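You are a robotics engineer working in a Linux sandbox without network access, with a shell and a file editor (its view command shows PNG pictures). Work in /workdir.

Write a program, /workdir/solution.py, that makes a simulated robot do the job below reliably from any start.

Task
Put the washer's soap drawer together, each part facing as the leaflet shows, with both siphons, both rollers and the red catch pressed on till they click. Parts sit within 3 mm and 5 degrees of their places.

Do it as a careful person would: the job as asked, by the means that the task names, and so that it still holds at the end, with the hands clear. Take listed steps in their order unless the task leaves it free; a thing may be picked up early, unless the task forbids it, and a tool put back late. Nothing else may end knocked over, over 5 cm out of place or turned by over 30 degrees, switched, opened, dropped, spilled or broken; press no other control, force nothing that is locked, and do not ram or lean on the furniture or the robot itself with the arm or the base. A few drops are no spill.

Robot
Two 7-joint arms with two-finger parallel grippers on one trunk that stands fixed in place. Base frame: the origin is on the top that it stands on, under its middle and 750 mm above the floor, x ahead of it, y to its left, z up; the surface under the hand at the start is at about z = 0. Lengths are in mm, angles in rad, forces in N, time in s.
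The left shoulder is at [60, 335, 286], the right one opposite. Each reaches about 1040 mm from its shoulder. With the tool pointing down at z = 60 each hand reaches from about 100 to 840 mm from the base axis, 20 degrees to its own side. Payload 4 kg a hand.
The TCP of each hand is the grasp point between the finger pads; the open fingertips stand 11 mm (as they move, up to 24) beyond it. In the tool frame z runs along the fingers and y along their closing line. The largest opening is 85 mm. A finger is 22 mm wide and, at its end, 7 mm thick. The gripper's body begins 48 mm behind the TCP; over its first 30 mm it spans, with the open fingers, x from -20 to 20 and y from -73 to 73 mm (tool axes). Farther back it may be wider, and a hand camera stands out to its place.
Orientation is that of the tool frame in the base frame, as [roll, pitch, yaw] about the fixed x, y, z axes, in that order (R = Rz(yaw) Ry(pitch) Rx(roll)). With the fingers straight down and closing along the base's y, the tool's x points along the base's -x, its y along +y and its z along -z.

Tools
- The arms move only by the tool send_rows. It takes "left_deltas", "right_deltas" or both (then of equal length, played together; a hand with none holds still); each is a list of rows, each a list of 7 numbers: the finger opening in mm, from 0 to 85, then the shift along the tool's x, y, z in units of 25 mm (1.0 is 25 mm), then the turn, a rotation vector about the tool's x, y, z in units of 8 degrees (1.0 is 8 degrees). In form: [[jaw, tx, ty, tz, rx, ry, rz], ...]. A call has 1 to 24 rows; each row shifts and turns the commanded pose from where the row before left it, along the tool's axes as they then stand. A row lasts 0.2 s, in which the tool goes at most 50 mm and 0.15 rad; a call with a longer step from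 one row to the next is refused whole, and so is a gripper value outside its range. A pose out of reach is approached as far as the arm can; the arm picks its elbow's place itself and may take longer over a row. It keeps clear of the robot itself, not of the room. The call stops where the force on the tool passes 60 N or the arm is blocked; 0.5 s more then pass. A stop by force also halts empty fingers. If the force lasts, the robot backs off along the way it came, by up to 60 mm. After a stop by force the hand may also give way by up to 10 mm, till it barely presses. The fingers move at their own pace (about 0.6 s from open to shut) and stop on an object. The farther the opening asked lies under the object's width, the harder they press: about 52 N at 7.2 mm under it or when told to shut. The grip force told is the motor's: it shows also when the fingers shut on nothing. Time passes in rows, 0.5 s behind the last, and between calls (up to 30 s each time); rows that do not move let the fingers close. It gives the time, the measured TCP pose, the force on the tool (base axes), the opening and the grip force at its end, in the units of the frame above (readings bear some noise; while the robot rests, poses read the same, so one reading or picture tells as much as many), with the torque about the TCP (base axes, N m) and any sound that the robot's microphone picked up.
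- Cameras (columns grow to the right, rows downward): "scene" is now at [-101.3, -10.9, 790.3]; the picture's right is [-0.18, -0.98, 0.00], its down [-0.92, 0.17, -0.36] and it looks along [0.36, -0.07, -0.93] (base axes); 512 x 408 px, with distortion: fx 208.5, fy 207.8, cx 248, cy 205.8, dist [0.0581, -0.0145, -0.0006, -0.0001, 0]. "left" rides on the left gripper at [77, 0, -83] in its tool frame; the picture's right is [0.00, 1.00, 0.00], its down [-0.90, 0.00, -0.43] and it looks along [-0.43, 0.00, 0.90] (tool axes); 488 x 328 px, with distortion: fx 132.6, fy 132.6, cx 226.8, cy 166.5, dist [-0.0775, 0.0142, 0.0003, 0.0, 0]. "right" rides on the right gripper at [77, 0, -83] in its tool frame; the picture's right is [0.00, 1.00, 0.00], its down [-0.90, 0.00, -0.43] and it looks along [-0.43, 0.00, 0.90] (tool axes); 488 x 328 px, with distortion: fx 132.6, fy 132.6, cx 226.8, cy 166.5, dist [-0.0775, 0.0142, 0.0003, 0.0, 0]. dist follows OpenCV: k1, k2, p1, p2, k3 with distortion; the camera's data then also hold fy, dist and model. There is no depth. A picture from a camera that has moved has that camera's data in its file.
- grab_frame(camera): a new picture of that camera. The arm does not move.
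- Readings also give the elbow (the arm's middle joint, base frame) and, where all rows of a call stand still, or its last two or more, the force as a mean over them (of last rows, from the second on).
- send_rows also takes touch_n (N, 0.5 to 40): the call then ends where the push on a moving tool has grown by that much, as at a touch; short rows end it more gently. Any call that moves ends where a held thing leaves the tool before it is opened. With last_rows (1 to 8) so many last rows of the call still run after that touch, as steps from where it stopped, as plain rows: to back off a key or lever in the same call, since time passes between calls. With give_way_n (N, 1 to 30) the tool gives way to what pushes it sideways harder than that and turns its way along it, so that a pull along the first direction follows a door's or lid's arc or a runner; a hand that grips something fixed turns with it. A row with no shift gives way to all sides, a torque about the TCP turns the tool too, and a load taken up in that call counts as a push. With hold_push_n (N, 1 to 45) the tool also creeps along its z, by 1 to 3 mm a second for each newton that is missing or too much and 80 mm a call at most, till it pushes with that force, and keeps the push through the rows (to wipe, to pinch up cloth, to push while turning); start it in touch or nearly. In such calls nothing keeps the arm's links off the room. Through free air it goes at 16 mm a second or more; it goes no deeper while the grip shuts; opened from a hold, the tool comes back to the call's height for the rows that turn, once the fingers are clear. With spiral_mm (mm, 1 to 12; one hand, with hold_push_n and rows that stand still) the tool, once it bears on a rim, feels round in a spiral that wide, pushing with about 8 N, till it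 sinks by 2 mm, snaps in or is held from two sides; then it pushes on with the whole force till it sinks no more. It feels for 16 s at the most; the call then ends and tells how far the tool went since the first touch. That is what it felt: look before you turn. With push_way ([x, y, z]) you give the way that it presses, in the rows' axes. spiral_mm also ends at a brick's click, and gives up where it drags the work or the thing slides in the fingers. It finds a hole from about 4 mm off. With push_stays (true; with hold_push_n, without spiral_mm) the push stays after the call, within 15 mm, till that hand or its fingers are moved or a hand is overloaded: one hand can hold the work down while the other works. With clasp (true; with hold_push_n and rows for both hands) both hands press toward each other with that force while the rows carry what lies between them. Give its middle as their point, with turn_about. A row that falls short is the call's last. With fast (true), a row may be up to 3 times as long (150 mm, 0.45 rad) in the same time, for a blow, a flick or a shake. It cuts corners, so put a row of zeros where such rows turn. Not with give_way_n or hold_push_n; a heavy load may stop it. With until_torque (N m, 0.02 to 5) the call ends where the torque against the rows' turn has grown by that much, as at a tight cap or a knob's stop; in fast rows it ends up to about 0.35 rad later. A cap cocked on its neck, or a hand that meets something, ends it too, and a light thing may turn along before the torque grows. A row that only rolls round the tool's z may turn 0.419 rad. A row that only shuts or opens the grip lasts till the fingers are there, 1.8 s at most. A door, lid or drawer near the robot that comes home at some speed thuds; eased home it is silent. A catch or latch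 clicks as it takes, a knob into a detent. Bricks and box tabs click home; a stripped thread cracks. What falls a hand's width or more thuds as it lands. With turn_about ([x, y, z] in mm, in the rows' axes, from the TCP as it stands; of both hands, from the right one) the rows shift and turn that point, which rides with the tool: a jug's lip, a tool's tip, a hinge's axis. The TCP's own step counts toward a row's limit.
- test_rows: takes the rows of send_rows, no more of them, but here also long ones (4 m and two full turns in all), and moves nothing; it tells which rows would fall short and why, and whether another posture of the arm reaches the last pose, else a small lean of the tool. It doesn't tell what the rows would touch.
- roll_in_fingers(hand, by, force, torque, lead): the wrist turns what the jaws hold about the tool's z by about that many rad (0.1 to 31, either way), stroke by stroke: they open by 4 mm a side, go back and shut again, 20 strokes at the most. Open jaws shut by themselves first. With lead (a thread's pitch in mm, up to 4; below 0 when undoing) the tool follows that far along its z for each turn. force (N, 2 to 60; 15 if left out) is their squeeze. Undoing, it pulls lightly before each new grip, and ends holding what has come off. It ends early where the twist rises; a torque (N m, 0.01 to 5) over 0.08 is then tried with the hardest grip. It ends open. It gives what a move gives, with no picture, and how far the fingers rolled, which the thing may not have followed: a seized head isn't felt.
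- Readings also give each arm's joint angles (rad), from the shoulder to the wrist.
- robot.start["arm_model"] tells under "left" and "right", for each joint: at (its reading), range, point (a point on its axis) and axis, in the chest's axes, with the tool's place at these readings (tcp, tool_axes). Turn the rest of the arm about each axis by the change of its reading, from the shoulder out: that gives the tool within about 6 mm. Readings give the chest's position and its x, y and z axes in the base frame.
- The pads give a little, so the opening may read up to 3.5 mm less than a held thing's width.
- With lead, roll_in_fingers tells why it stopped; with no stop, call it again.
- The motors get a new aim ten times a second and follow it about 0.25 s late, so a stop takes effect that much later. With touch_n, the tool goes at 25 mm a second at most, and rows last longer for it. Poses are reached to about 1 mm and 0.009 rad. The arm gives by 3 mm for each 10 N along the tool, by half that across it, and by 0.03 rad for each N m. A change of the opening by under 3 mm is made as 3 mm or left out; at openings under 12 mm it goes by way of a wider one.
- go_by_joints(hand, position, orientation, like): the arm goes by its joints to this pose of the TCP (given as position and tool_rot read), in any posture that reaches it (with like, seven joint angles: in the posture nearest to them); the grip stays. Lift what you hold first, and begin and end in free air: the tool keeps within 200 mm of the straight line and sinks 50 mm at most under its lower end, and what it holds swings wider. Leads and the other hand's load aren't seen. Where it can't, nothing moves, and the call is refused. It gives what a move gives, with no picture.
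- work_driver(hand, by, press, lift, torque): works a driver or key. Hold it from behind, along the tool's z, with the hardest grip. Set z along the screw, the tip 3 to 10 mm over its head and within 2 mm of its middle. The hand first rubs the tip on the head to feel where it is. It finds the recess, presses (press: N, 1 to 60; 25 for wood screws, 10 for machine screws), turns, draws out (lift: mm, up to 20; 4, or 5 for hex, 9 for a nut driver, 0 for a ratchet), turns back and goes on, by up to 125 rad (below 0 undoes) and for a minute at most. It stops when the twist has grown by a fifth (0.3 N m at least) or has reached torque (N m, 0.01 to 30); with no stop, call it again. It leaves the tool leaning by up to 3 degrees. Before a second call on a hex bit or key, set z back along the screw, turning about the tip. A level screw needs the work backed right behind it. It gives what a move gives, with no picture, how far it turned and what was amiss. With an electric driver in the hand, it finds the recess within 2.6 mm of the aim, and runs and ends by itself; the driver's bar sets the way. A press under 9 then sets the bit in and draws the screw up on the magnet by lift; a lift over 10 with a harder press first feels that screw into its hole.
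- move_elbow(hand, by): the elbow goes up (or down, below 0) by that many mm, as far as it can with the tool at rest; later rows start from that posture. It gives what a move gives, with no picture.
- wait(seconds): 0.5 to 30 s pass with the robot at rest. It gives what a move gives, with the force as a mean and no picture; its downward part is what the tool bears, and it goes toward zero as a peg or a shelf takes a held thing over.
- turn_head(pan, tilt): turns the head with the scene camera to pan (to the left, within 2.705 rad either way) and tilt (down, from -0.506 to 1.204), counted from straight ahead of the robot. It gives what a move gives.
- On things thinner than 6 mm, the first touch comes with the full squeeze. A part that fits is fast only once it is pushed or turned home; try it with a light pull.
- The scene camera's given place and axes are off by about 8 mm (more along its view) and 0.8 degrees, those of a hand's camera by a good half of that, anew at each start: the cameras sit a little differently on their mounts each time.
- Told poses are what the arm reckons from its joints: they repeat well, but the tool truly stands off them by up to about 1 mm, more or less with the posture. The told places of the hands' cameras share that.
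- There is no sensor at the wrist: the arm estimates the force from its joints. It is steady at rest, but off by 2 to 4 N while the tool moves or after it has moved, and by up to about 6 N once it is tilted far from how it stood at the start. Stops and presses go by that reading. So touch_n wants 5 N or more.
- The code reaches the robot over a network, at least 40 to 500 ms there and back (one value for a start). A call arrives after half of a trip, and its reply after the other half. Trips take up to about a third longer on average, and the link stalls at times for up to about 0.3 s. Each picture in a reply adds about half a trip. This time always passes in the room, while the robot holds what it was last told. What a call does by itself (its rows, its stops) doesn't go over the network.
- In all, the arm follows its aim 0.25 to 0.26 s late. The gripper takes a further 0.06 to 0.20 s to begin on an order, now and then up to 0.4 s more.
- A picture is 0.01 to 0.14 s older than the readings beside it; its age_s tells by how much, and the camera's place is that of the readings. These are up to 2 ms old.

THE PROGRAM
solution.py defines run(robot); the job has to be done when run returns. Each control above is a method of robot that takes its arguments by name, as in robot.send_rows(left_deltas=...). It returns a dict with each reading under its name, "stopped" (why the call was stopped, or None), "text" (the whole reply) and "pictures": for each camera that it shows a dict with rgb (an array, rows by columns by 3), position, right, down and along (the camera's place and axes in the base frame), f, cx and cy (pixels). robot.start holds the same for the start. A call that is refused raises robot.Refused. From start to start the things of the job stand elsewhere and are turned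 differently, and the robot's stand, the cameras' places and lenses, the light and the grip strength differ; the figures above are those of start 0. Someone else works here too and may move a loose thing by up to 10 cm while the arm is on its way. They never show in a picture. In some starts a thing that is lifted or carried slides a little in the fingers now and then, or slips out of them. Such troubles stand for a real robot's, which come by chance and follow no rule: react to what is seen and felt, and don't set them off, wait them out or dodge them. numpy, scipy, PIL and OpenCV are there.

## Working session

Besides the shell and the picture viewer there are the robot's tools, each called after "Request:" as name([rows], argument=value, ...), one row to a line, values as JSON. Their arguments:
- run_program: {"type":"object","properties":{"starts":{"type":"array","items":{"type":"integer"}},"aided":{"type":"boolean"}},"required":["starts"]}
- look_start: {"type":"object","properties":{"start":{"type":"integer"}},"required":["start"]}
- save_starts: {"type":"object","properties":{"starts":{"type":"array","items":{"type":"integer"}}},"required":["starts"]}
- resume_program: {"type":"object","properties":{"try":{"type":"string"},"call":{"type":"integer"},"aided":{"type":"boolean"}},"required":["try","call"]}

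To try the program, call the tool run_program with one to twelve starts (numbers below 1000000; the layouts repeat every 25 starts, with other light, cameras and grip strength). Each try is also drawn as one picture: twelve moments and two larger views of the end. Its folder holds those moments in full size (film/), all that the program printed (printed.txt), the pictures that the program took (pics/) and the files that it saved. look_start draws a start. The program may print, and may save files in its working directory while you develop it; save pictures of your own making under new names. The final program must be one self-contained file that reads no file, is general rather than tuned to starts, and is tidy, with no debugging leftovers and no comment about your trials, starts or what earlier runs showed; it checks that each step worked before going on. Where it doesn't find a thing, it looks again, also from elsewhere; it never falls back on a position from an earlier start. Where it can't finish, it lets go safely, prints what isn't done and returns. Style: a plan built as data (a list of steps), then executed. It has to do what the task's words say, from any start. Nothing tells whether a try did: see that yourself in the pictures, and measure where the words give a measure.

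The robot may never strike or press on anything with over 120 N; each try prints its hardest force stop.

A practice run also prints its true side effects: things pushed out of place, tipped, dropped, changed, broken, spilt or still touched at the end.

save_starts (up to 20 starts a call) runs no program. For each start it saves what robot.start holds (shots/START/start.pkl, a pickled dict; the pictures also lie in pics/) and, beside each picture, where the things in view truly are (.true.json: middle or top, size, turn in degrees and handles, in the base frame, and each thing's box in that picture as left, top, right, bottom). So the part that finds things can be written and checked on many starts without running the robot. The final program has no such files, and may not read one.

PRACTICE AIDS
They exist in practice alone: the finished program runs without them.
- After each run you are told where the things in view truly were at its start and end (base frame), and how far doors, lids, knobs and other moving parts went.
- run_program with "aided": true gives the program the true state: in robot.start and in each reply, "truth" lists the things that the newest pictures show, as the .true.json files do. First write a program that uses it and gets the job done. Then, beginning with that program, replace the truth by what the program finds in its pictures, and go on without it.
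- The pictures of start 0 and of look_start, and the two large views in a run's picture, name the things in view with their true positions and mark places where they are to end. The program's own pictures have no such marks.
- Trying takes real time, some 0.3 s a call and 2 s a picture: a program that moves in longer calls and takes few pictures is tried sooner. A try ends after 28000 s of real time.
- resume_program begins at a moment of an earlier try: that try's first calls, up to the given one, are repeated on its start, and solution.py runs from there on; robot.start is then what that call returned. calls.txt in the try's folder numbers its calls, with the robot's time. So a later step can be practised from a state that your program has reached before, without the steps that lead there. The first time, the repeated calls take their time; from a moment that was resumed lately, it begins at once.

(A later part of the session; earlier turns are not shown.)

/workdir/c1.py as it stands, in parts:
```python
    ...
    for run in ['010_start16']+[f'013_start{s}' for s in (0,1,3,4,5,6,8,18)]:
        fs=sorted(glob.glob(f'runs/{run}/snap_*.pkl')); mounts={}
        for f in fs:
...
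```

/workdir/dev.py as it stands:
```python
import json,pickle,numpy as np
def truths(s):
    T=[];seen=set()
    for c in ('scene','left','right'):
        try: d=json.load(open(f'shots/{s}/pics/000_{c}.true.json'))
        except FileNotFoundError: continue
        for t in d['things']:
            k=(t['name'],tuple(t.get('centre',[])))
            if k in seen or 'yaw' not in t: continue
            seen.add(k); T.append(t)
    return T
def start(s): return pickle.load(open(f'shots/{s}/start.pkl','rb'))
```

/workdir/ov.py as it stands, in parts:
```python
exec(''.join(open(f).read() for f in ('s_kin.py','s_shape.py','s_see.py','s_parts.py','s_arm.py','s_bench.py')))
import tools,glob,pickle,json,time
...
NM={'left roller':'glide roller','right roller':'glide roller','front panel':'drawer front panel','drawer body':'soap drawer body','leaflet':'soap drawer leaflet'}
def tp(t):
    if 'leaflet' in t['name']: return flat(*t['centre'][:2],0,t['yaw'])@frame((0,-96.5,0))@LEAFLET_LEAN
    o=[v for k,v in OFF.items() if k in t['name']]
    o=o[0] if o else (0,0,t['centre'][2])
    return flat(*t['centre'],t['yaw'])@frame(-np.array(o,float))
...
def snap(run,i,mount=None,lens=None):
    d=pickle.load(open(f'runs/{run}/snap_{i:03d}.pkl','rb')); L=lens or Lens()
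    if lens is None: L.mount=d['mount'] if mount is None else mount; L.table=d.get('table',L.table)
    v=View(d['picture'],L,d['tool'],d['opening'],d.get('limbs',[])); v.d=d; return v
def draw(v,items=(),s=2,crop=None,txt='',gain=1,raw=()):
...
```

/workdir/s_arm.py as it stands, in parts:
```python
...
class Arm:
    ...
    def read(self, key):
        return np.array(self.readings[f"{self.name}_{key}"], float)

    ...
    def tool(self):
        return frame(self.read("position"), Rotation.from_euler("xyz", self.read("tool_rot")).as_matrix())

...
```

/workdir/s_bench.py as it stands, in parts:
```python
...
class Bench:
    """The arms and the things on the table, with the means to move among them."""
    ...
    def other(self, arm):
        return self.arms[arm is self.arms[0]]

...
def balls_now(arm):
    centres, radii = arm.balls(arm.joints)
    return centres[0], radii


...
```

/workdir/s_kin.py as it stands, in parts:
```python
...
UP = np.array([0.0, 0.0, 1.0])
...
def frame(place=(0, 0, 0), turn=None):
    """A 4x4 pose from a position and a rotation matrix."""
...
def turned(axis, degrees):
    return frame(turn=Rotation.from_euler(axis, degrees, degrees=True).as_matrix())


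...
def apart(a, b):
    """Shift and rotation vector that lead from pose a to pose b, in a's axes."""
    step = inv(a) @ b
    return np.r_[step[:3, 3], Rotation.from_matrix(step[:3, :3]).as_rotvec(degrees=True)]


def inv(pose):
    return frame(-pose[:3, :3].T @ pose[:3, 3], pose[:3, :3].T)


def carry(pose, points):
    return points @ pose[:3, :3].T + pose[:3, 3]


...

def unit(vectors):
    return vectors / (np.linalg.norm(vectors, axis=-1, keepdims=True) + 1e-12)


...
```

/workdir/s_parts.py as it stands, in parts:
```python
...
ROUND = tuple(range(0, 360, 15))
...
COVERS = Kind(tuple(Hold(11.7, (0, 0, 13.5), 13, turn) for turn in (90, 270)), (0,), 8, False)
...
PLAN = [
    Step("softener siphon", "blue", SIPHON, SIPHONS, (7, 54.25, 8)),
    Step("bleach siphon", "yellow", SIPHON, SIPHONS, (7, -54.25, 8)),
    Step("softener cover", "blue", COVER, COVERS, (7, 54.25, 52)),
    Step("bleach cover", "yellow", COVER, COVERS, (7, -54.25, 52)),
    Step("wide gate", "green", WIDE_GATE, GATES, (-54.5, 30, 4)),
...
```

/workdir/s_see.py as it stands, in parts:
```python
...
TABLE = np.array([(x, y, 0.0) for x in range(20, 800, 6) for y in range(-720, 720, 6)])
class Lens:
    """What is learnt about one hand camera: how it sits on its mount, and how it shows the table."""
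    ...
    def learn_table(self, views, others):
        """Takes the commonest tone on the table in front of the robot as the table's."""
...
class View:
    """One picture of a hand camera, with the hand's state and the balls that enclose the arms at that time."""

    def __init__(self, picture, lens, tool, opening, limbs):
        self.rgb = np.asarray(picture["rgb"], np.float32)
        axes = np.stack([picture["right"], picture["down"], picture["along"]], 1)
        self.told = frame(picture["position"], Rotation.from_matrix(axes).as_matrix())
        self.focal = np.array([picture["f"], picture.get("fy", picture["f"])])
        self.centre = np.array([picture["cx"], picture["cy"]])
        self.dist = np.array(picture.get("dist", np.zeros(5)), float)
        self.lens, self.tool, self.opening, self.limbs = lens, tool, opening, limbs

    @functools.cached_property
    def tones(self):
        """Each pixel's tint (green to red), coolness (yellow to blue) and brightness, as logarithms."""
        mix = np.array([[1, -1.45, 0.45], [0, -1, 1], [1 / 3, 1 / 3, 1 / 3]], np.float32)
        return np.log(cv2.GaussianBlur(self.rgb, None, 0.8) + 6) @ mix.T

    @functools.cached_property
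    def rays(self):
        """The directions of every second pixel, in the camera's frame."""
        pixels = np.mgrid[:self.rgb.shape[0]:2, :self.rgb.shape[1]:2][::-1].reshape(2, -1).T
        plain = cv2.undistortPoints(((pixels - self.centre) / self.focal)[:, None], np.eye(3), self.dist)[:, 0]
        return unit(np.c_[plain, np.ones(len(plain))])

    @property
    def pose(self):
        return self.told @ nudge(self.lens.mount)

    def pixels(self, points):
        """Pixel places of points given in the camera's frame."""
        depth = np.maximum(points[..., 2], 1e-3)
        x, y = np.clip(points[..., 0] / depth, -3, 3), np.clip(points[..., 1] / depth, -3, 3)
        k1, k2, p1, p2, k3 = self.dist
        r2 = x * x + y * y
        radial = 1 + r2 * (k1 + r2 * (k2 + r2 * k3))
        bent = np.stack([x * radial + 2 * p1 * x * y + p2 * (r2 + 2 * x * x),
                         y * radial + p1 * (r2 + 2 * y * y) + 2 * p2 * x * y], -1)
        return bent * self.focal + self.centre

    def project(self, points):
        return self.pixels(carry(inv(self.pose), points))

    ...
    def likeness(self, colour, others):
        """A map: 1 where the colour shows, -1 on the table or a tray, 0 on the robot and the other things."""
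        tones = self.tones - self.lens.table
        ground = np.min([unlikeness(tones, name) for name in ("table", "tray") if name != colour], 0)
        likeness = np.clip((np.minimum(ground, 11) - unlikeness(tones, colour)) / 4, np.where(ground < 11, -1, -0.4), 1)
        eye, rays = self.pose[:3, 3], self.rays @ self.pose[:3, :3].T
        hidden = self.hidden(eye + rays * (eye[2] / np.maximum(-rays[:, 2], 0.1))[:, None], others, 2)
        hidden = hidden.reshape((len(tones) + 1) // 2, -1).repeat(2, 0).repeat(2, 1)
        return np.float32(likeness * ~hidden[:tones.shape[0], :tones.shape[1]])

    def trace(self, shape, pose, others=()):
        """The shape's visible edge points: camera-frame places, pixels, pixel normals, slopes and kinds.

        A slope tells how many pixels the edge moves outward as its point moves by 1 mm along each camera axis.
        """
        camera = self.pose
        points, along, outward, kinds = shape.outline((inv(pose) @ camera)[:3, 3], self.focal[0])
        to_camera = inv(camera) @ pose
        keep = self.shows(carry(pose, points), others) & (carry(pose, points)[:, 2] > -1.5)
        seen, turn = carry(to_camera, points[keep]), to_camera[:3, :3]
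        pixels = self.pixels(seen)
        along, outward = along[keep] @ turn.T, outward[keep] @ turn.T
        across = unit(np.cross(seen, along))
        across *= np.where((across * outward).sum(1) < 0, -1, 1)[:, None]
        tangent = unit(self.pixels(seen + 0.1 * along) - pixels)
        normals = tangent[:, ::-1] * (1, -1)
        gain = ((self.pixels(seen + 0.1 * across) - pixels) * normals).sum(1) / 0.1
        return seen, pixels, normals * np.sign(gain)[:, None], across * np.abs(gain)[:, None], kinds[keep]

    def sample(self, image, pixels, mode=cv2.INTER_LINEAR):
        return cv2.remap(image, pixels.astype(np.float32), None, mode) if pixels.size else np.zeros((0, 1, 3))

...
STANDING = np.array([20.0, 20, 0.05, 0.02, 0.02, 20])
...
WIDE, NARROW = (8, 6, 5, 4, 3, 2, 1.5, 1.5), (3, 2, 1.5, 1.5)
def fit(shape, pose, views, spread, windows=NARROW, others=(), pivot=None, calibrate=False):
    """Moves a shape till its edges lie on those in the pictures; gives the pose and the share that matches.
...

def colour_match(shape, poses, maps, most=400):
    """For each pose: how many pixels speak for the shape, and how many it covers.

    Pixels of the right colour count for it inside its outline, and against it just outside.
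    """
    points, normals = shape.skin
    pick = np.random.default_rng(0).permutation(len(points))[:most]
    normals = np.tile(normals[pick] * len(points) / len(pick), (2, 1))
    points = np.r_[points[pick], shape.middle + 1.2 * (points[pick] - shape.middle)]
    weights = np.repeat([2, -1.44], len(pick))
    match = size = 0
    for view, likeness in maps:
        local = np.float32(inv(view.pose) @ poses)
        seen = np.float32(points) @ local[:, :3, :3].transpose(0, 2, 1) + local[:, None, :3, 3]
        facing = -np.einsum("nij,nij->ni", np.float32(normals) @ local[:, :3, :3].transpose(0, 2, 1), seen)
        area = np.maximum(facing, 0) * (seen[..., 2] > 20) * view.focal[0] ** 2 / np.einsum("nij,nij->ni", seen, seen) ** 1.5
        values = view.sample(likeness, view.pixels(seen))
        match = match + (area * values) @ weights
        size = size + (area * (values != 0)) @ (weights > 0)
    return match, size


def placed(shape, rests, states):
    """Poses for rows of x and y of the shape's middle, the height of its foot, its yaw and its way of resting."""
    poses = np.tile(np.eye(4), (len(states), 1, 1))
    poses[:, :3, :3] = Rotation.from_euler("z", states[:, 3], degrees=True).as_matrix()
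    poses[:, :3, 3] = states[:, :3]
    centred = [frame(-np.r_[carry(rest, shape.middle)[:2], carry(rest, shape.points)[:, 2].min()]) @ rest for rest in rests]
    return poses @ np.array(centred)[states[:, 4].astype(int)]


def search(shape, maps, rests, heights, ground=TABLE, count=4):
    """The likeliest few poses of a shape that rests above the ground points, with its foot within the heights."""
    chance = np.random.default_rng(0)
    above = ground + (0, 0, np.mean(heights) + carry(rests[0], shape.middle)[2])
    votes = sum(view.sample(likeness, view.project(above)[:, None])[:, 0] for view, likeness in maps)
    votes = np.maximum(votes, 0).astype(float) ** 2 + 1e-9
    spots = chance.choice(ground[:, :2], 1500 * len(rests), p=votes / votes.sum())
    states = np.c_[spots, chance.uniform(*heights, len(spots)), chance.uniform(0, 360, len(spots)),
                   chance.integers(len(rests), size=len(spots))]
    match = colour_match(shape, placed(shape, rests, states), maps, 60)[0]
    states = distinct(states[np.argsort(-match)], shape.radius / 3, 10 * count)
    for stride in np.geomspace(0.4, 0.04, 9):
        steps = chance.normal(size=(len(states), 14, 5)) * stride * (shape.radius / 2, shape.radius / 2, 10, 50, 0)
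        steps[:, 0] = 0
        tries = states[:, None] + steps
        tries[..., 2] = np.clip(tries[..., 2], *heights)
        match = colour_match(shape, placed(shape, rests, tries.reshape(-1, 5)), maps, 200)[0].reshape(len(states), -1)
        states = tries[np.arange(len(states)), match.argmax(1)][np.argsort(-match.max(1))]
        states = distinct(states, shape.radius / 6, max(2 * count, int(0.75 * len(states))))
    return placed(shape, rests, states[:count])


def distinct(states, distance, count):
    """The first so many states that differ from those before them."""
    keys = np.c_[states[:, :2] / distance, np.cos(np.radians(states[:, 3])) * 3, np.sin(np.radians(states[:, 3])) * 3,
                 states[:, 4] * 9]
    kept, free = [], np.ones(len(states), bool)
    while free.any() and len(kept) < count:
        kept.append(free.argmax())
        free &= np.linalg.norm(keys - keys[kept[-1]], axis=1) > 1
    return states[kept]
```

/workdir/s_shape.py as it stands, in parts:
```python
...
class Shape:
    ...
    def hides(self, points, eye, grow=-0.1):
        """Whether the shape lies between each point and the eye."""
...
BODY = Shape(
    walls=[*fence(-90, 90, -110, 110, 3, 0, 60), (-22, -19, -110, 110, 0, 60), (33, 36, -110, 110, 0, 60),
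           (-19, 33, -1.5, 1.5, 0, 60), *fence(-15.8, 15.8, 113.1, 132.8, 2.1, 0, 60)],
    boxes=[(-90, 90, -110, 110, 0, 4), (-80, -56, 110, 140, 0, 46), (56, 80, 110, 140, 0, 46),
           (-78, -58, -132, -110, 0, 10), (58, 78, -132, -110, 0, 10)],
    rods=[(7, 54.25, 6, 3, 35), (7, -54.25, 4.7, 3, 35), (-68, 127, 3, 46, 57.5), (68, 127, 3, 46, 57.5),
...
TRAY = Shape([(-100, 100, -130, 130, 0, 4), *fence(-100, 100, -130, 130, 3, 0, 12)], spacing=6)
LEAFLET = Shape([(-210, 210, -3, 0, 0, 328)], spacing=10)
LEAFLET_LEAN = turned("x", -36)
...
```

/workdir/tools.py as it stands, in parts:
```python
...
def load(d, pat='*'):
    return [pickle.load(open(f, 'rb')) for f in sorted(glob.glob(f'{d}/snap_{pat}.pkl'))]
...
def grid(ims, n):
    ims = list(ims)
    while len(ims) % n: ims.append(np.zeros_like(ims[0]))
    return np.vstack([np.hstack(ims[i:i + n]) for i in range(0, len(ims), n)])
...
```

```bash
cd /workdir && python - <<'E'
s=open('s_see.py').read()
a=s.index('def colour_match('); b=s.index('def placed(')
s=s[:a]+'''def agreement(shape, poses, maps, blur, most=400):
    """For each pose: how well the colour fills the shape's outline and ends there, and how well edges run along it."""
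    chance = np.random.default_rng(0)
    points, normals = (np.float32(values) for values in shape.skin)
    pick = chance.permutation(len(points))[:most]
    points, normals = np.r_[points[pick], 1.2 * points[pick] - 0.2 * np.float32(shape.middle)], np.tile(normals[pick], (2, 1))
    inside = np.arange(len(points)) < len(pick)
    edges = np.float32(shape.open_edges[chance.permutation(len(shape.open_edges))[:2 * most]])
    colour = area = lined = length = 0
    for view, likeness in maps:
        local = np.float32(inv(view.pose) @ poses)
        turn, shift = local[:, :3, :3].transpose(0, 2, 1), local[:, None, :3, 3]
        seen = points @ turn + shift
        shares = np.maximum(-dot(normals @ turn, seen), 0) / dot(seen, seen) ** 1.5
        colour = colour + (shares * view.sample(likeness, view.pixels(seen))) @ np.where(inside, 2, -1.44)
        area = area + shares @ inside
        seen = edges[:, :3] @ turn + shift
        pixels = view.pixels(seen)
        along = unit(view.pixels(seen + edges[:, 3:6] @ turn) - pixels)
        shares = (np.minimum(dot(edges[:, 6:9] @ turn, seen), dot(edges[:, 9:12] @ turn, seen)) < 0) / dot(seen, seen) ** 0.5
        doubled = np.stack([along[..., 1] ** 2 - along[..., 0] ** 2, -2 * along[..., 0] * along[..., 1]], -1)
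        lined = lined + (shares * dot(view.sample(view.grain(blur), pixels), doubled)).sum(1)
        length = length + shares.sum(1)
    return colour / area, lined / length


def merit(shape, poses, maps, blur, most):
    colour, lined = agreement(shape, poses, maps, blur, most)
    return colour + EDGE_WORTH * lined


EDGE_WORTH = 4


'''+s[b:]
a=s.index('def search('); b=s.index('def distinct(')
s=s[:a]+'''def search(shape, maps, rests, heights, ground=TABLE, yaws=(0, 360), count=6):
    """The likeliest few poses of a shape that rests above the ground points, with its foot within the heights."""
    chance = np.random.default_rng(0)
    above = ground + (0, 0, np.mean(heights) + carry(rests[0], shape.middle)[2])
    votes = sum(view.sample(likeness, view.project(above)[:, None])[:, 0] for view, likeness in maps)
    votes = np.maximum(votes / votes.max(initial=0.1), 0).astype(float) ** 2 + 0.002
    spots = chance.choice(ground[:, :2], 6000, p=votes / votes.sum())
    states = np.c_[spots, chance.uniform(*heights, len(spots)), chance.uniform(*yaws, len(spots)),
                   chance.integers(len(rests), size=len(spots))]
    scores = merit(shape, placed(shape, rests, states), maps, 5, 50)
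    states = distinct(states[np.argsort(-scores)], shape.radius / 5, 15 * count)
    for stride, blur in zip(np.geomspace(0.25, 0.03, 10), (5, 5, 5, 3, 3, 3, 3, 2, 2, 2)):
        steps = chance.normal(size=(len(states), 14, 5)) * stride * (20 + shape.radius / 3, 20 + shape.radius / 3, 12, 50, 0)
        steps[:, 0] = 0
        tries = states[:, None] + steps
        tries[..., 2] = np.clip(tries[..., 2], *heights)
        scores = merit(shape, placed(shape, rests, tries.reshape(-1, 5)), maps, blur, 150).reshape(len(states), -1)
        states = tries[np.arange(len(states)), scores.argmax(1)][np.argsort(-scores.max(1))]
        states = distinct(states, shape.radius / 8, max(2 * count, int(0.8 * len(states))))
    return placed(shape, rests, states[:count])


'''+s[b:]
s=s.replace('''    @functools.cached_property
    def rays(self):''','''    def grain(self, blur):
        """A map of the edges near each pixel: their strength times the cosine and sine of twice their direction."""
        if blur not in self.grains:
            image = np.sqrt(cv2.GaussianBlur(self.rgb, None, 0.9) + 10)
            dx, dy = cv2.Sobel(image, -1, 1, 0) / 8, cv2.Sobel(image, -1, 0, 1) / 8
            field = np.stack([dot(dx, dx) - dot(dy, dy), 2 * dot(dx, dy)], -1)
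            field /= np.linalg.norm(field, axis=2, keepdims=True) + 0.3 ** 2
            field = cv2.GaussianBlur(field * ~self.covered(())[..., None], None, blur) * np.sqrt(1 + blur ** 2 / 2)
            self.grains[blur] = np.float32(field / np.maximum(1, np.linalg.norm(field, axis=2, keepdims=True)))
        return self.grains[blur]

    @functools.cached_property
    def rays(self):''')
s=s.replace("lens, tool, opening, limbs\n\n","lens, tool, opening, limbs\n        self.grains = {}\n\n",1)
a=s.index('        eye, rays = self.pose[:3, 3], self.rays'); b=s.index('    def trace(')
s=s[:a]+'''        return np.float32(likeness * ~self.covered(others))

    def covered(self, others):
        """A map of the pixels that show the robot or one of the other things."""
        eye, rays = self.pose[:3, 3], self.rays @ self.pose[:3, :3].T
        hidden = self.hidden(eye + rays * (eye[2] / np.maximum(-rays[:, 2], 0.1))[:, None], others, 2)
        rows, columns, _ = self.rgb.shape
        return hidden.reshape((rows + 1) // 2, -1).repeat(2, 0).repeat(2, 1)[:rows, :columns]

'''+s[b:]
s=s.replace("k1, k2, p1, p2, k3 = self.dist","k1, k2, p1, p2, k3 = self.dist.tolist()")
s=s.replace("return bent * self.focal + self.centre","return bent * self.focal.astype(bent.dtype) + self.centre.astype(bent.dtype)")
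open('s_see.py','w').write(s)
s=open('s_kin.py').read()
s=s.replace('''def unit(vectors):
    return vectors / (np.linalg.norm(vectors, axis=-1, keepdims=True) + 1e-12)''','''def dot(a, b):
    return np.einsum("...i,...i->...", a, b)


def unit(vectors):
    return vectors / np.sqrt(dot(vectors, vectors) + 1e-20)[..., None]''')
open('s_kin.py','w').write(s)
s=open('s_shape.py').read()
s=s.replace('''    @functools.cached_property
    def skin(self):''','''    @functools.cached_property
    def open_edges(self):
        """The rows of `edges` that show from at least two of six places round about."""
        eyes = self.middle + 4 * self.radius * np.r_[np.eye(3), -np.eye(3)] + 0.7 * self.radius * UP
        return self.edges[np.sum([~self.hides(self.points, eye) for eye in eyes], 0) > 1]

    @functools.cached_property
    def skin(self):''')
open('s_shape.py','w').write(s)
E
cat > d1.py <<'E'
from ov import *
from dev import *
import sys
class R: pass
if len(sys.argv)>3: EDGE_WORTH=float(sys.argv[3])
for s in range(int(sys.argv[1]),int(sys.argv[2])):
    r=R(); r.start=start(s); b=Bench(r); T={t['name']:t for t in truths(s)}; V=[]
    for arm in b.arms:
        c,rad=balls_now(b.other(arm)); c2,r2=balls_now(arm)
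        v=View(r.start['pictures'][arm.name],arm.lens,arm.tool,arm.opening,[*zip(c,rad+10),*zip(c2[-8:],r2[-8:]+10)])
        arm.lens.learn_table([v],[]); V.append(v)
    out=f'{s}'; oth=[]
    for sh,col,rest,name,yaws in((LEAFLET,'paper',LEAFLET_LEAN,'soap drawer leaflet',(-160,-20)),(BODY,'grey',frame(),'soap drawer body',(0,360))):
        t0=time.time(); maps=[(v,v.likeness(col,oth)) for v in V]
        ps=search(sh,maps,[rest],(0,0),yaws=yaws)
        res=[]
        for k,p in enumerate(ps):
            for turn in ((0,180) if sh is BODY and k<3 else (0,)):
              for v in V:
                q=p@turned('z',turn); q,sup=fit(sh,q,[v],np.array([20,20,5,.7,.7,20.]),WIDE,oth,pivot=frame(carry(q,sh.middle)))
                c,l=agreement(sh,q[None],maps,2); res.append((sup,c[0],l[0],q,k))
        best=max(res,key=lambda r:r[0]+.2*r[1]+r[2]); e=apart(tp(T[name]),best[3]); e0=apart(tp(T[name]),ps[0])
        out+=f' | {col} first {np.linalg.norm(e0[:3]):3.0f} {np.linalg.norm(e0[3:]):3.0f} k{best[4]} sup {best[0]:.2f} col {best[1]:.2f} l {best[2]:.2f} err {np.linalg.norm(e[:3]):3.0f} {np.linalg.norm(e[3:]):3.0f} {time.time()-t0:.0f}s'
        oth=[(sh,tp(T[name]))]
    print(out,flush=True)
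E
export OMP_NUM_THREADS=1 OPENBLAS_NUM_THREADS=1; python d1.py 0 13 > v/o1 & python d1.py 13 25 > v/o2; wait; cat v/o1 v/o2
```

```text
0 | paper first   2   0 k0 sup 0.77 col 0.61 l 0.54 err   3   1 1s | grey first   2   0 k0 sup 0.93 col 0.96 l 0.48 err   4   0 2s
1 | paper first  10   3 k0 sup 0.86 col 0.61 l 0.36 err  12   1 2s | grey first   4   0 k0 sup 0.91 col 1.39 l 0.56 err   7   1 2s
2 | paper first   7   2 k0 sup 0.88 col -0.45 l 0.43 err  12   1 1s | grey first   4   1 k0 sup 0.94 col -0.24 l 0.54 err  12   0 2s
3 | paper first   5   3 k0 sup 0.78 col 0.61 l 0.42 err   4   1 1s | grey first   3   0 k1 sup 0.92 col 1.17 l 0.57 err   4   0 2s
4 | paper first   9   1 k0 sup 0.83 col 0.27 l 0.51 err  16   1 2s | grey first   1   0 k0 sup 0.92 col -0.01 l 0.57 err   4   0 2s
5 | paper first   2   3 k0 sup 0.80 col 0.44 l 0.46 err  11   1 1s | grey first   6   0 k1 sup 0.94 col 1.05 l 0.68 err   6   0 2s
6 | paper first   9   1 k0 sup 0.84 col 0.20 l 0.52 err  11   1 1s | grey first   8   1 k1 sup 0.97 col 0.88 l 0.66 err   6   0 2s
7 | paper first   4   1 k0 sup 0.80 col 0.58 l 0.52 err  10   1 1s | grey first   1   1 k0 sup 0.96 col 1.29 l 0.54 err   5   1 2s
8 | paper first   4   1 k0 sup 0.78 col 0.68 l 0.50 err   7   2 1s | grey first   9   1 k1 sup 0.97 col 0.96 l 0.43 err   6   1 2s
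9 | paper first 387  15 k2 sup 0.80 col 0.15 l 0.37 err   8   1 1s | grey first   6   1 k1 sup 0.93 col 0.46 l 0.64 err   7   0 2s
10 | paper first   2   2 k0 sup 0.82 col 0.56 l 0.43 err  13   1 1s | grey first   9   1 k0 sup 0.92 col 1.20 l 0.60 err   7   1 2s
11 | paper first   5   1 k0 sup 0.86 col 0.64 l 0.55 err  12   1 1s | grey first   2   0 k0 sup 0.98 col 1.12 l 0.63 err   1   0 1s
12 | paper first   4   0 k0 sup 0.77 col 0.42 l 0.53 err   9   0 1s | grey first   3   1 k0 sup 0.96 col 0.81 l 0.52 err   2   0 1s
13 | paper first  42   0 k3 sup 0.84 col 0.75 l 0.31 err  23   1 1s | grey first   5   1 k1 sup 0.95 col 1.17 l 0.56 err   5   1 2s
14 | paper first 481  23 k3 sup 0.83 col -0.34 l 0.49 err  10   1 1s | grey first   2   2 k0 sup 0.92 col -0.07 l 0.45 err  10   0 2s
15 | paper first  46   1 k0 sup 0.54 col 0.65 l 0.49 err  50   3 1s | grey first   2   2 k0 sup 0.92 col 1.10 l 0.57 err   3   1 2s
16 | paper first   4   2 k0 sup 0.88 col 0.42 l 0.55 err   6   1 1s | grey first   2   1 k1 sup 0.92 col 0.73 l 0.52 err   7   1 2s
17 | paper first   7   2 k0 sup 0.90 col 0.56 l 0.52 err   6   1 2s | grey first   2   1 k0 sup 0.93 col 1.40 l 0.63 err   4   0 2s
18 | paper first 526  13 k4 sup 1.00 col -0.13 l 0.26 err 606  90 1s | grey first   1   0 k0 sup 0.95 col 0.42 l 0.51 err  11   1 2s
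19 | paper first 274  98 k1 sup 0.74 col 0.25 l 0.53 err   9   1 1s | grey first   3   1 k0 sup 0.97 col 0.54 l 0.50 err   5   0 2s
20 | paper first   3   1 k0 sup 0.84 col 0.43 l 0.49 err   4   1 1s | grey first   5   0 k0 sup 0.92 col 1.30 l 0.63 err  10   1 2s
21 | paper first   4   2 k0 sup 0.88 col 0.60 l 0.35 err   6   0 1s | grey first   5   1 k1 sup 0.98 col 1.08 l 0.59 err  11   0 2s
22 | paper first   7   2 k0 sup 0.89 col 0.66 l 0.46 err  11   1 1s | grey first   3   0 k0 sup 0.89 col 1.37 l 0.66 err   8   1 1s
23 | paper first   4   1 k0 sup 0.88 col 0.61 l 0.37 err   6   1 1s | grey first   4   1 k0 sup 0.94 col 1.35 l 0.61 err   7   0 2s
24 | paper first   4   1 k0 sup 0.82 col 0.19 l 0.46 err   6   1 1s | grey first   2   0 k0 sup 0.97 col 0.42 l 0.47 err   2   0 1s
```

```bash
cd /workdir && cat > d2.py <<'E'
from ov import *
import sys
def locate(sh,col,V,oth,occ,rests,heights,spread,flips=(0,),yaws=(0,360)):
    maps=[(v,v.likeness(col,oth)) for v in V]
    ps=search(sh,maps,rests,heights,yaws=yaws); res=[]
    for k,p in enumerate(ps):
        for turn in (flips if k<2 else (0,)):
            mid=frame(carry(p,sh.middle))
            q=mid@turned('z',turn)@inv(mid)@p; q,sup=fit(sh,q,V,spread,WIDE[2:],occ,pivot=mid)
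            c,l=agreement(sh,q[None],maps,2); res.append((sup+.4*c[0]+l[0],sup,c[0],l[0],q,k))
    res.sort(key=lambda r:-r[0]); return res
for run in sys.argv[1:]:
    fs=sorted(glob.glob(f'runs/{run}/snap_*.pkl')); L={'left':Lens(),'right':Lens()}; V=[]
    for i,f in enumerate(fs):
        d=pickle.load(open(f,'rb'))
        if np.any(d['mount']): L[d['hand']].mount=d['mount']
        else: V.append(snap(run,i,lens=L[d['hand']]))
    T=list({(t['name'],tuple(t['centre'])):t for v in V for t in v.d['truth'] if 'yaw' in t}.values())
    g=lambda n:[t for t in T if n in t['name']]
    body=(BODY,tp(g('body')[0])); leaf=(LEAFLET,tp(g('leaflet')[0])); known=[]; trays=[]
    for l in L.values(): l.learn_table([v for v in V if v.lens is l],[body,leaf])
    print(run,len(V),L['left'].table,L['right'].table)
    def rep(name,res,ts,sym,t0):
        def err(q):
            es=[apart(tp(t),q) for t in ts]; e=min(es,key=lambda e:np.linalg.norm(e[:3]))
            return np.linalg.norm(e[:3]),(np.linalg.norm(e[3:])+sym/2)%sym-sym/2 if sym else 0
        r=res[0]; e=err(r[4]); other=[x for x in res if np.linalg.norm(x[4][:3,3]-r[4][:3,3])>25 and err(x[4])[0]>15]
        print(f"  {name:16} k{r[5]} sum {r[0]:.2f} sup {r[1]:.2f} col {r[2]:.2f} l {r[3]:.2f} err {e[0]:.0f} {e[1]:.0f} {time.time()-t0:.0f}s", f"next {other[0][0]:.2f} {other[0][1]:.2f} {other[0][2]:.2f}" if other else '', '<<<<' if e[0]>6 or abs(e[1])>8 else '',flush=True)
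    for k in range(2):
        t0=time.time(); res=locate(TRAY,'tray',V,[body,leaf]+trays,[body,leaf],[frame()],(0,0),STANDING,(0,90)); rep('tray',res,g('tray'),180,t0); trays.append((TRAY,res[0][4]))
    for k in (9,2,3,0,1,4,8,5,6,7):
        st=PLAN[k]; t0=time.time(); spread=STANDING.copy(); spread[2]=3
        if st.kind is COVERS: spread=np.array([10,10,5,10,10,10.])
        if st.kind.alike is ROUND: spread[5]=.01
        res=locate(st.shape,st.colour,V,[body,leaf]+known,[body,leaf]+known,[frame()],(0,12) if st.kind is COVERS else (0,4),spread,(0,180) if len(st.kind.alike)==1 else (0,))
        rep(st.name,res,g(NM.get(st.name,st.name)),{1:360,2:180}.get(len(st.kind.alike),0),t0); known.append((st.shape,res[0][4]))
E
export OMP_NUM_THREADS=1 OPENBLAS_NUM_THREADS=1; python d2.py 013_start1 013_start4 013_start6 > v/o1 & python d2.py 013_start8 013_start18 010_start16 > v/o2; wait; cat v/o1 v/o2
```

```text
013_start1 8 [ 0.12 -0.51  4.48] [ 0.11 -0.5   4.39]
  tray             k1 sum 1.34 sup 0.58 col 0.79 l 0.45 err 3 -0 5s next 1.11 0.54 0.61 
  tray             k0 sum 1.15 sup 0.57 col 0.32 l 0.46 err 3 0 4s next 1.07 0.48 0.20 
  front panel      k0 sum 1.32 sup 0.90 col 0.52 l 0.22 err 2 0 3s next 1.22 0.83 0.51 
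  softener cover   k3 sum 1.36 sup 0.90 col 0.45 l 0.27 err 4 2 4s next 1.27 0.65 0.00 
  bleach cover     k1 sum 1.54 sup 0.91 col 0.54 l 0.41 err 2 1 4s next 1.28 0.66 0.00 
  softener siphon  k5 sum 1.30 sup 0.96 col 0.39 l 0.18 err 3 0 2s  
  bleach siphon    k1 sum 1.19 sup 0.89 col 0.39 l 0.14 err 5 0 2s next 1.13 0.63 0.00 
  wide gate        k1 sum 1.37 sup 0.82 col 0.00 l 0.55 err 395 6 3s next 1.21 0.65 0.00 <<<<
  release catch    k0 sum 1.25 sup 0.82 col 0.56 l 0.21 err 1 2 3s  
  narrow gate      k4 sum 1.21 sup 0.76 col 0.00 l 0.45 err 447 5 3s next 1.20 0.68 0.00 <<<<
  left roller      k0 sum 1.59 sup 0.97 col 0.67 l 0.36 err 1 0 3s  
  right roller     k4 sum 1.56 sup 0.94 col 0.76 l 0.31 err 0 0 3s  
013_start4 8 [ 0.11 -0.47  4.45] [ 0.1  -0.51  4.29]
  tray             k0 sum 1.51 sup 0.60 col 0.81 l 0.58 err 2 1 5s next 1.32 0.58 0.66 
  tray             k3 sum 1.32 sup 0.65 col 0.73 l 0.38 err 1 1 4s next 1.13 0.61 0.57 
  front panel      k0 sum 1.39 sup 0.89 col 0.65 l 0.24 err 0 0 4s next 1.29 0.84 0.62 
  softener cover   k5 sum 1.28 sup 0.79 col 0.51 l 0.29 err 4 2 3s next 1.21 0.77 0.03 
  bleach cover     k1 sum 1.59 sup 0.81 col 0.78 l 0.47 err 3 1 3s next 1.19 0.72 0.06 
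  softener siphon  k5 sum 1.20 sup 0.86 col 0.38 l 0.19 err 4 0 2s next 0.83 0.53 0.00 
  bleach siphon    k0 sum 1.16 sup 0.66 col 0.00 l 0.50 err 451 0 2s next 0.26 0.00 0.01 <<<<
  wide gate        k1 sum 1.39 sup 0.81 col 0.00 l 0.58 err 312 77 3s next 1.05 0.60 0.05 <<<<
  release catch    k0 sum 1.33 sup 0.82 col 0.69 l 0.24 err 0 1 3s  
  narrow gate      k1 sum 1.35 sup 0.81 col 0.00 l 0.54 err 401 77 3s next 1.12 0.84 0.00 <<<<
  left roller      k4 sum 1.79 sup 0.99 col 0.86 l 0.45 err 0 0 3s  
  right roller     k0 sum 0.99 sup 0.67 col 0.13 l 0.27 err 86 0 3s next 0.90 0.64 -0.07 <<<<
013_start6 8 [ 0.11 -0.43  4.47] [ 0.12 -0.44  4.52]
  tray             k0 sum 1.38 sup 0.60 col 0.72 l 0.49 err 5 0 5s next 1.18 0.51 0.73 
  tray             k2 sum 1.21 sup 0.54 col 0.60 l 0.43 err 5 -0 4s next 1.09 0.49 0.59 
  front panel      k0 sum 1.34 sup 0.86 col 0.61 l 0.23 err 2 0 4s next 1.28 0.83 0.62 
  softener cover   k0 sum 1.28 sup 0.67 col 0.00 l 0.61 err 418 109 4s next 1.27 0.86 -0.07 <<<<
  bleach cover     k1 sum 1.52 sup 0.86 col 0.56 l 0.43 err 2 3 4s next 1.08 0.50 0.00 
  softener siphon  k4 sum 1.54 sup 0.94 col 0.68 l 0.33 err 2 0 2s  
  bleach siphon    k3 sum 1.22 sup 0.86 col 0.44 l 0.19 err 1 0 2s next 0.83 0.35 0.00 
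  wide gate        k0 sum 1.28 sup 0.71 col 0.00 l 0.56 err 362 -90 3s next 1.00 0.54 0.05 <<<<
  release catch    k0 sum 1.22 sup 0.75 col 0.61 l 0.22 err 1 3 3s  
  narrow gate      k2 sum 1.20 sup 0.75 col 0.00 l 0.45 err 387 -90 3s next 1.19 0.66 0.00 <<<<
  left roller      k4 sum 1.56 sup 0.89 col 0.73 l 0.37 err 1 0 3s  
  right roller     k2 sum 1.50 sup 0.91 col 0.67 l 0.33 err 1 0 3s  
013_start8 8 [ 0.3  -0.63  4.43] [ 0.11 -0.52  4.34]
  tray             k1 sum 1.50 sup 0.59 col 0.90 l 0.55 err 3 -0 5s next 1.26 0.53 0.70 
  tray             k0 sum 1.22 sup 0.53 col 0.28 l 0.58 err 2 1 4s next 0.89 0.48 0.62 
  front panel      k0 sum 1.46 sup 0.91 col 0.67 l 0.29 err 1 0 4s next 1.36 0.86 0.64 
  softener cover   k1 sum 1.34 sup 0.82 col 0.00 l 0.52 err 470 43 4s next 1.30 0.74 0.00 <<<<
  bleach cover     k2 sum 1.68 sup 0.80 col 0.82 l 0.56 err 3 3 3s next 1.33 0.77 0.00 
  softener siphon  k2 sum 1.50 sup 0.96 col 0.60 l 0.30 err 2 0 2s  
  bleach siphon    k5 sum 1.29 sup 0.93 col 0.43 l 0.19 err 4 0 2s next 0.33 0.00 0.07 
  wide gate        k2 sum 1.38 sup 0.92 col 0.00 l 0.46 err 400 -82 3s next 1.28 0.73 0.00 <<<<
  release catch    k3 sum 1.11 sup 0.64 col 0.74 l 0.17 err 4 13 3s next 0.86 0.59 0.06 <<<<
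  narrow gate      k1 sum 1.36 sup 0.84 col 0.00 l 0.52 err 428 82 3s next 1.00 0.54 0.00 <<<<
  left roller      k4 sum 1.77 sup 0.98 col 0.84 l 0.45 err 2 0 3s  
  right roller     k0 sum 1.76 sup 0.96 col 0.95 l 0.42 err 2 0 3s  
013_start18 8 [ 0.05 -0.4   4.44] [ 0.05 -0.43  4.39]
  tray             k0 sum 1.40 sup 0.58 col 0.76 l 0.52 err 4 0 5s next 1.23 0.52 0.74 
  tray             k3 sum 1.26 sup 0.57 col 0.66 l 0.43 err 10 0 4s next 1.05 0.36 0.17 <<<<
  front panel      k0 sum 1.37 sup 0.88 col 0.62 l 0.24 err 1 0 4s next 1.30 0.85 0.61 
  softener cover   k2 sum 1.29 sup 0.73 col 0.00 l 0.56 err 422 116 4s next 1.26 0.66 0.00 <<<<
  bleach cover     k3 sum 1.48 sup 0.85 col 0.54 l 0.41 err 2 1 4s next 1.20 0.59 0.00 
  softener siphon  k4 sum 1.59 sup 0.97 col 0.70 l 0.34 err 4 0 2s  
  bleach siphon    k1 sum 1.17 sup 0.82 col 0.42 l 0.18 err 5 0 2s  
  wide gate        k3 sum 1.41 sup 0.88 col 0.00 l 0.53 err 311 69 3s next 1.38 0.90 0.00 <<<<
  release catch    k0 sum 1.20 sup 0.73 col 0.65 l 0.20 err 1 2 3s next 0.20 0.00 0.00 
  narrow gate      k1 sum 1.10 sup 0.66 col 0.00 l 0.43 err 439 71 3s next 0.91 0.44 0.00 <<<<
  left roller      k2 sum 1.69 sup 0.93 col 0.83 l 0.43 err 2 0 3s  
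  right roller     k0 sum 1.63 sup 0.95 col 0.70 l 0.40 err 2 0 3s  
010_start16 8 [ 0.07 -0.55  4.31] [ 0.06 -0.5   4.42]
  tray             k1 sum 1.39 sup 0.57 col 0.72 l 0.52 err 3 1 5s next 1.19 0.48 0.22 
  tray             k1 sum 1.23 sup 0.52 col 0.22 l 0.62 err 281 23 4s next 0.93 0.41 0.54 <<<<
  front panel      k1 sum 1.21 sup 0.86 col 0.43 l 0.18 err 1 0 4s next 1.12 0.79 0.43 
  softener cover   k1 sum 1.29 sup 0.77 col 0.45 l 0.34 err 3 4 3s next 1.28 0.66 0.00 
  bleach cover     k0 sum 1.62 sup 0.86 col 0.64 l 0.50 err 2 3 4s next 1.04 0.51 0.00 
  softener siphon  k4 sum 1.40 sup 0.77 col 0.60 l 0.39 err 3 0 2s  
  bleach siphon    k2 sum 1.17 sup 0.67 col 0.54 l 0.28 err 3 0 2s  
  wide gate        k0 sum 1.49 sup 0.80 col 0.00 l 0.69 err 309 67 3s next 1.34 0.76 0.00 <<<<
  release catch    k0 sum 1.23 sup 0.78 col 0.55 l 0.23 err 1 2 3s next 0.72 0.46 0.00 
  narrow gate      k0 sum 1.24 sup 0.64 col 0.00 l 0.60 err 378 67 3s next 1.19 0.71 0.00 <<<<
  left roller      k0 sum 1.47 sup 0.94 col 0.60 l 0.30 err 2 0 3s  
  right roller     k4 sum 1.42 sup 0.93 col 0.61 l 0.25 err 1 0 3s next 0.89 0.51 0.00 
```

```bash
cd /workdir && cat > c6.py <<'E'
from ov import *
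ims=[]
for run,i in (('013_start6',21),('013_start8',30),('013_start4',9),('013_start18',28)):
    v=snap(run,i); T=[t for t in v.d['truth'] if 'tray' in t['name']]; t=min(T,key=lambda t:np.linalg.norm(t['centre']-v.tool[:3,3]))
    a=draw(v,[],3,(60,0,400,230),gain=1.3); b=draw(v,[(TRAY,tp(t))],3,(60,0,400,230),gain=1.3); ims+=[b]
cv2.imwrite('v/a.png',tools.grid(ims,2))
E
python c6.py
```

```text
(no output)
```

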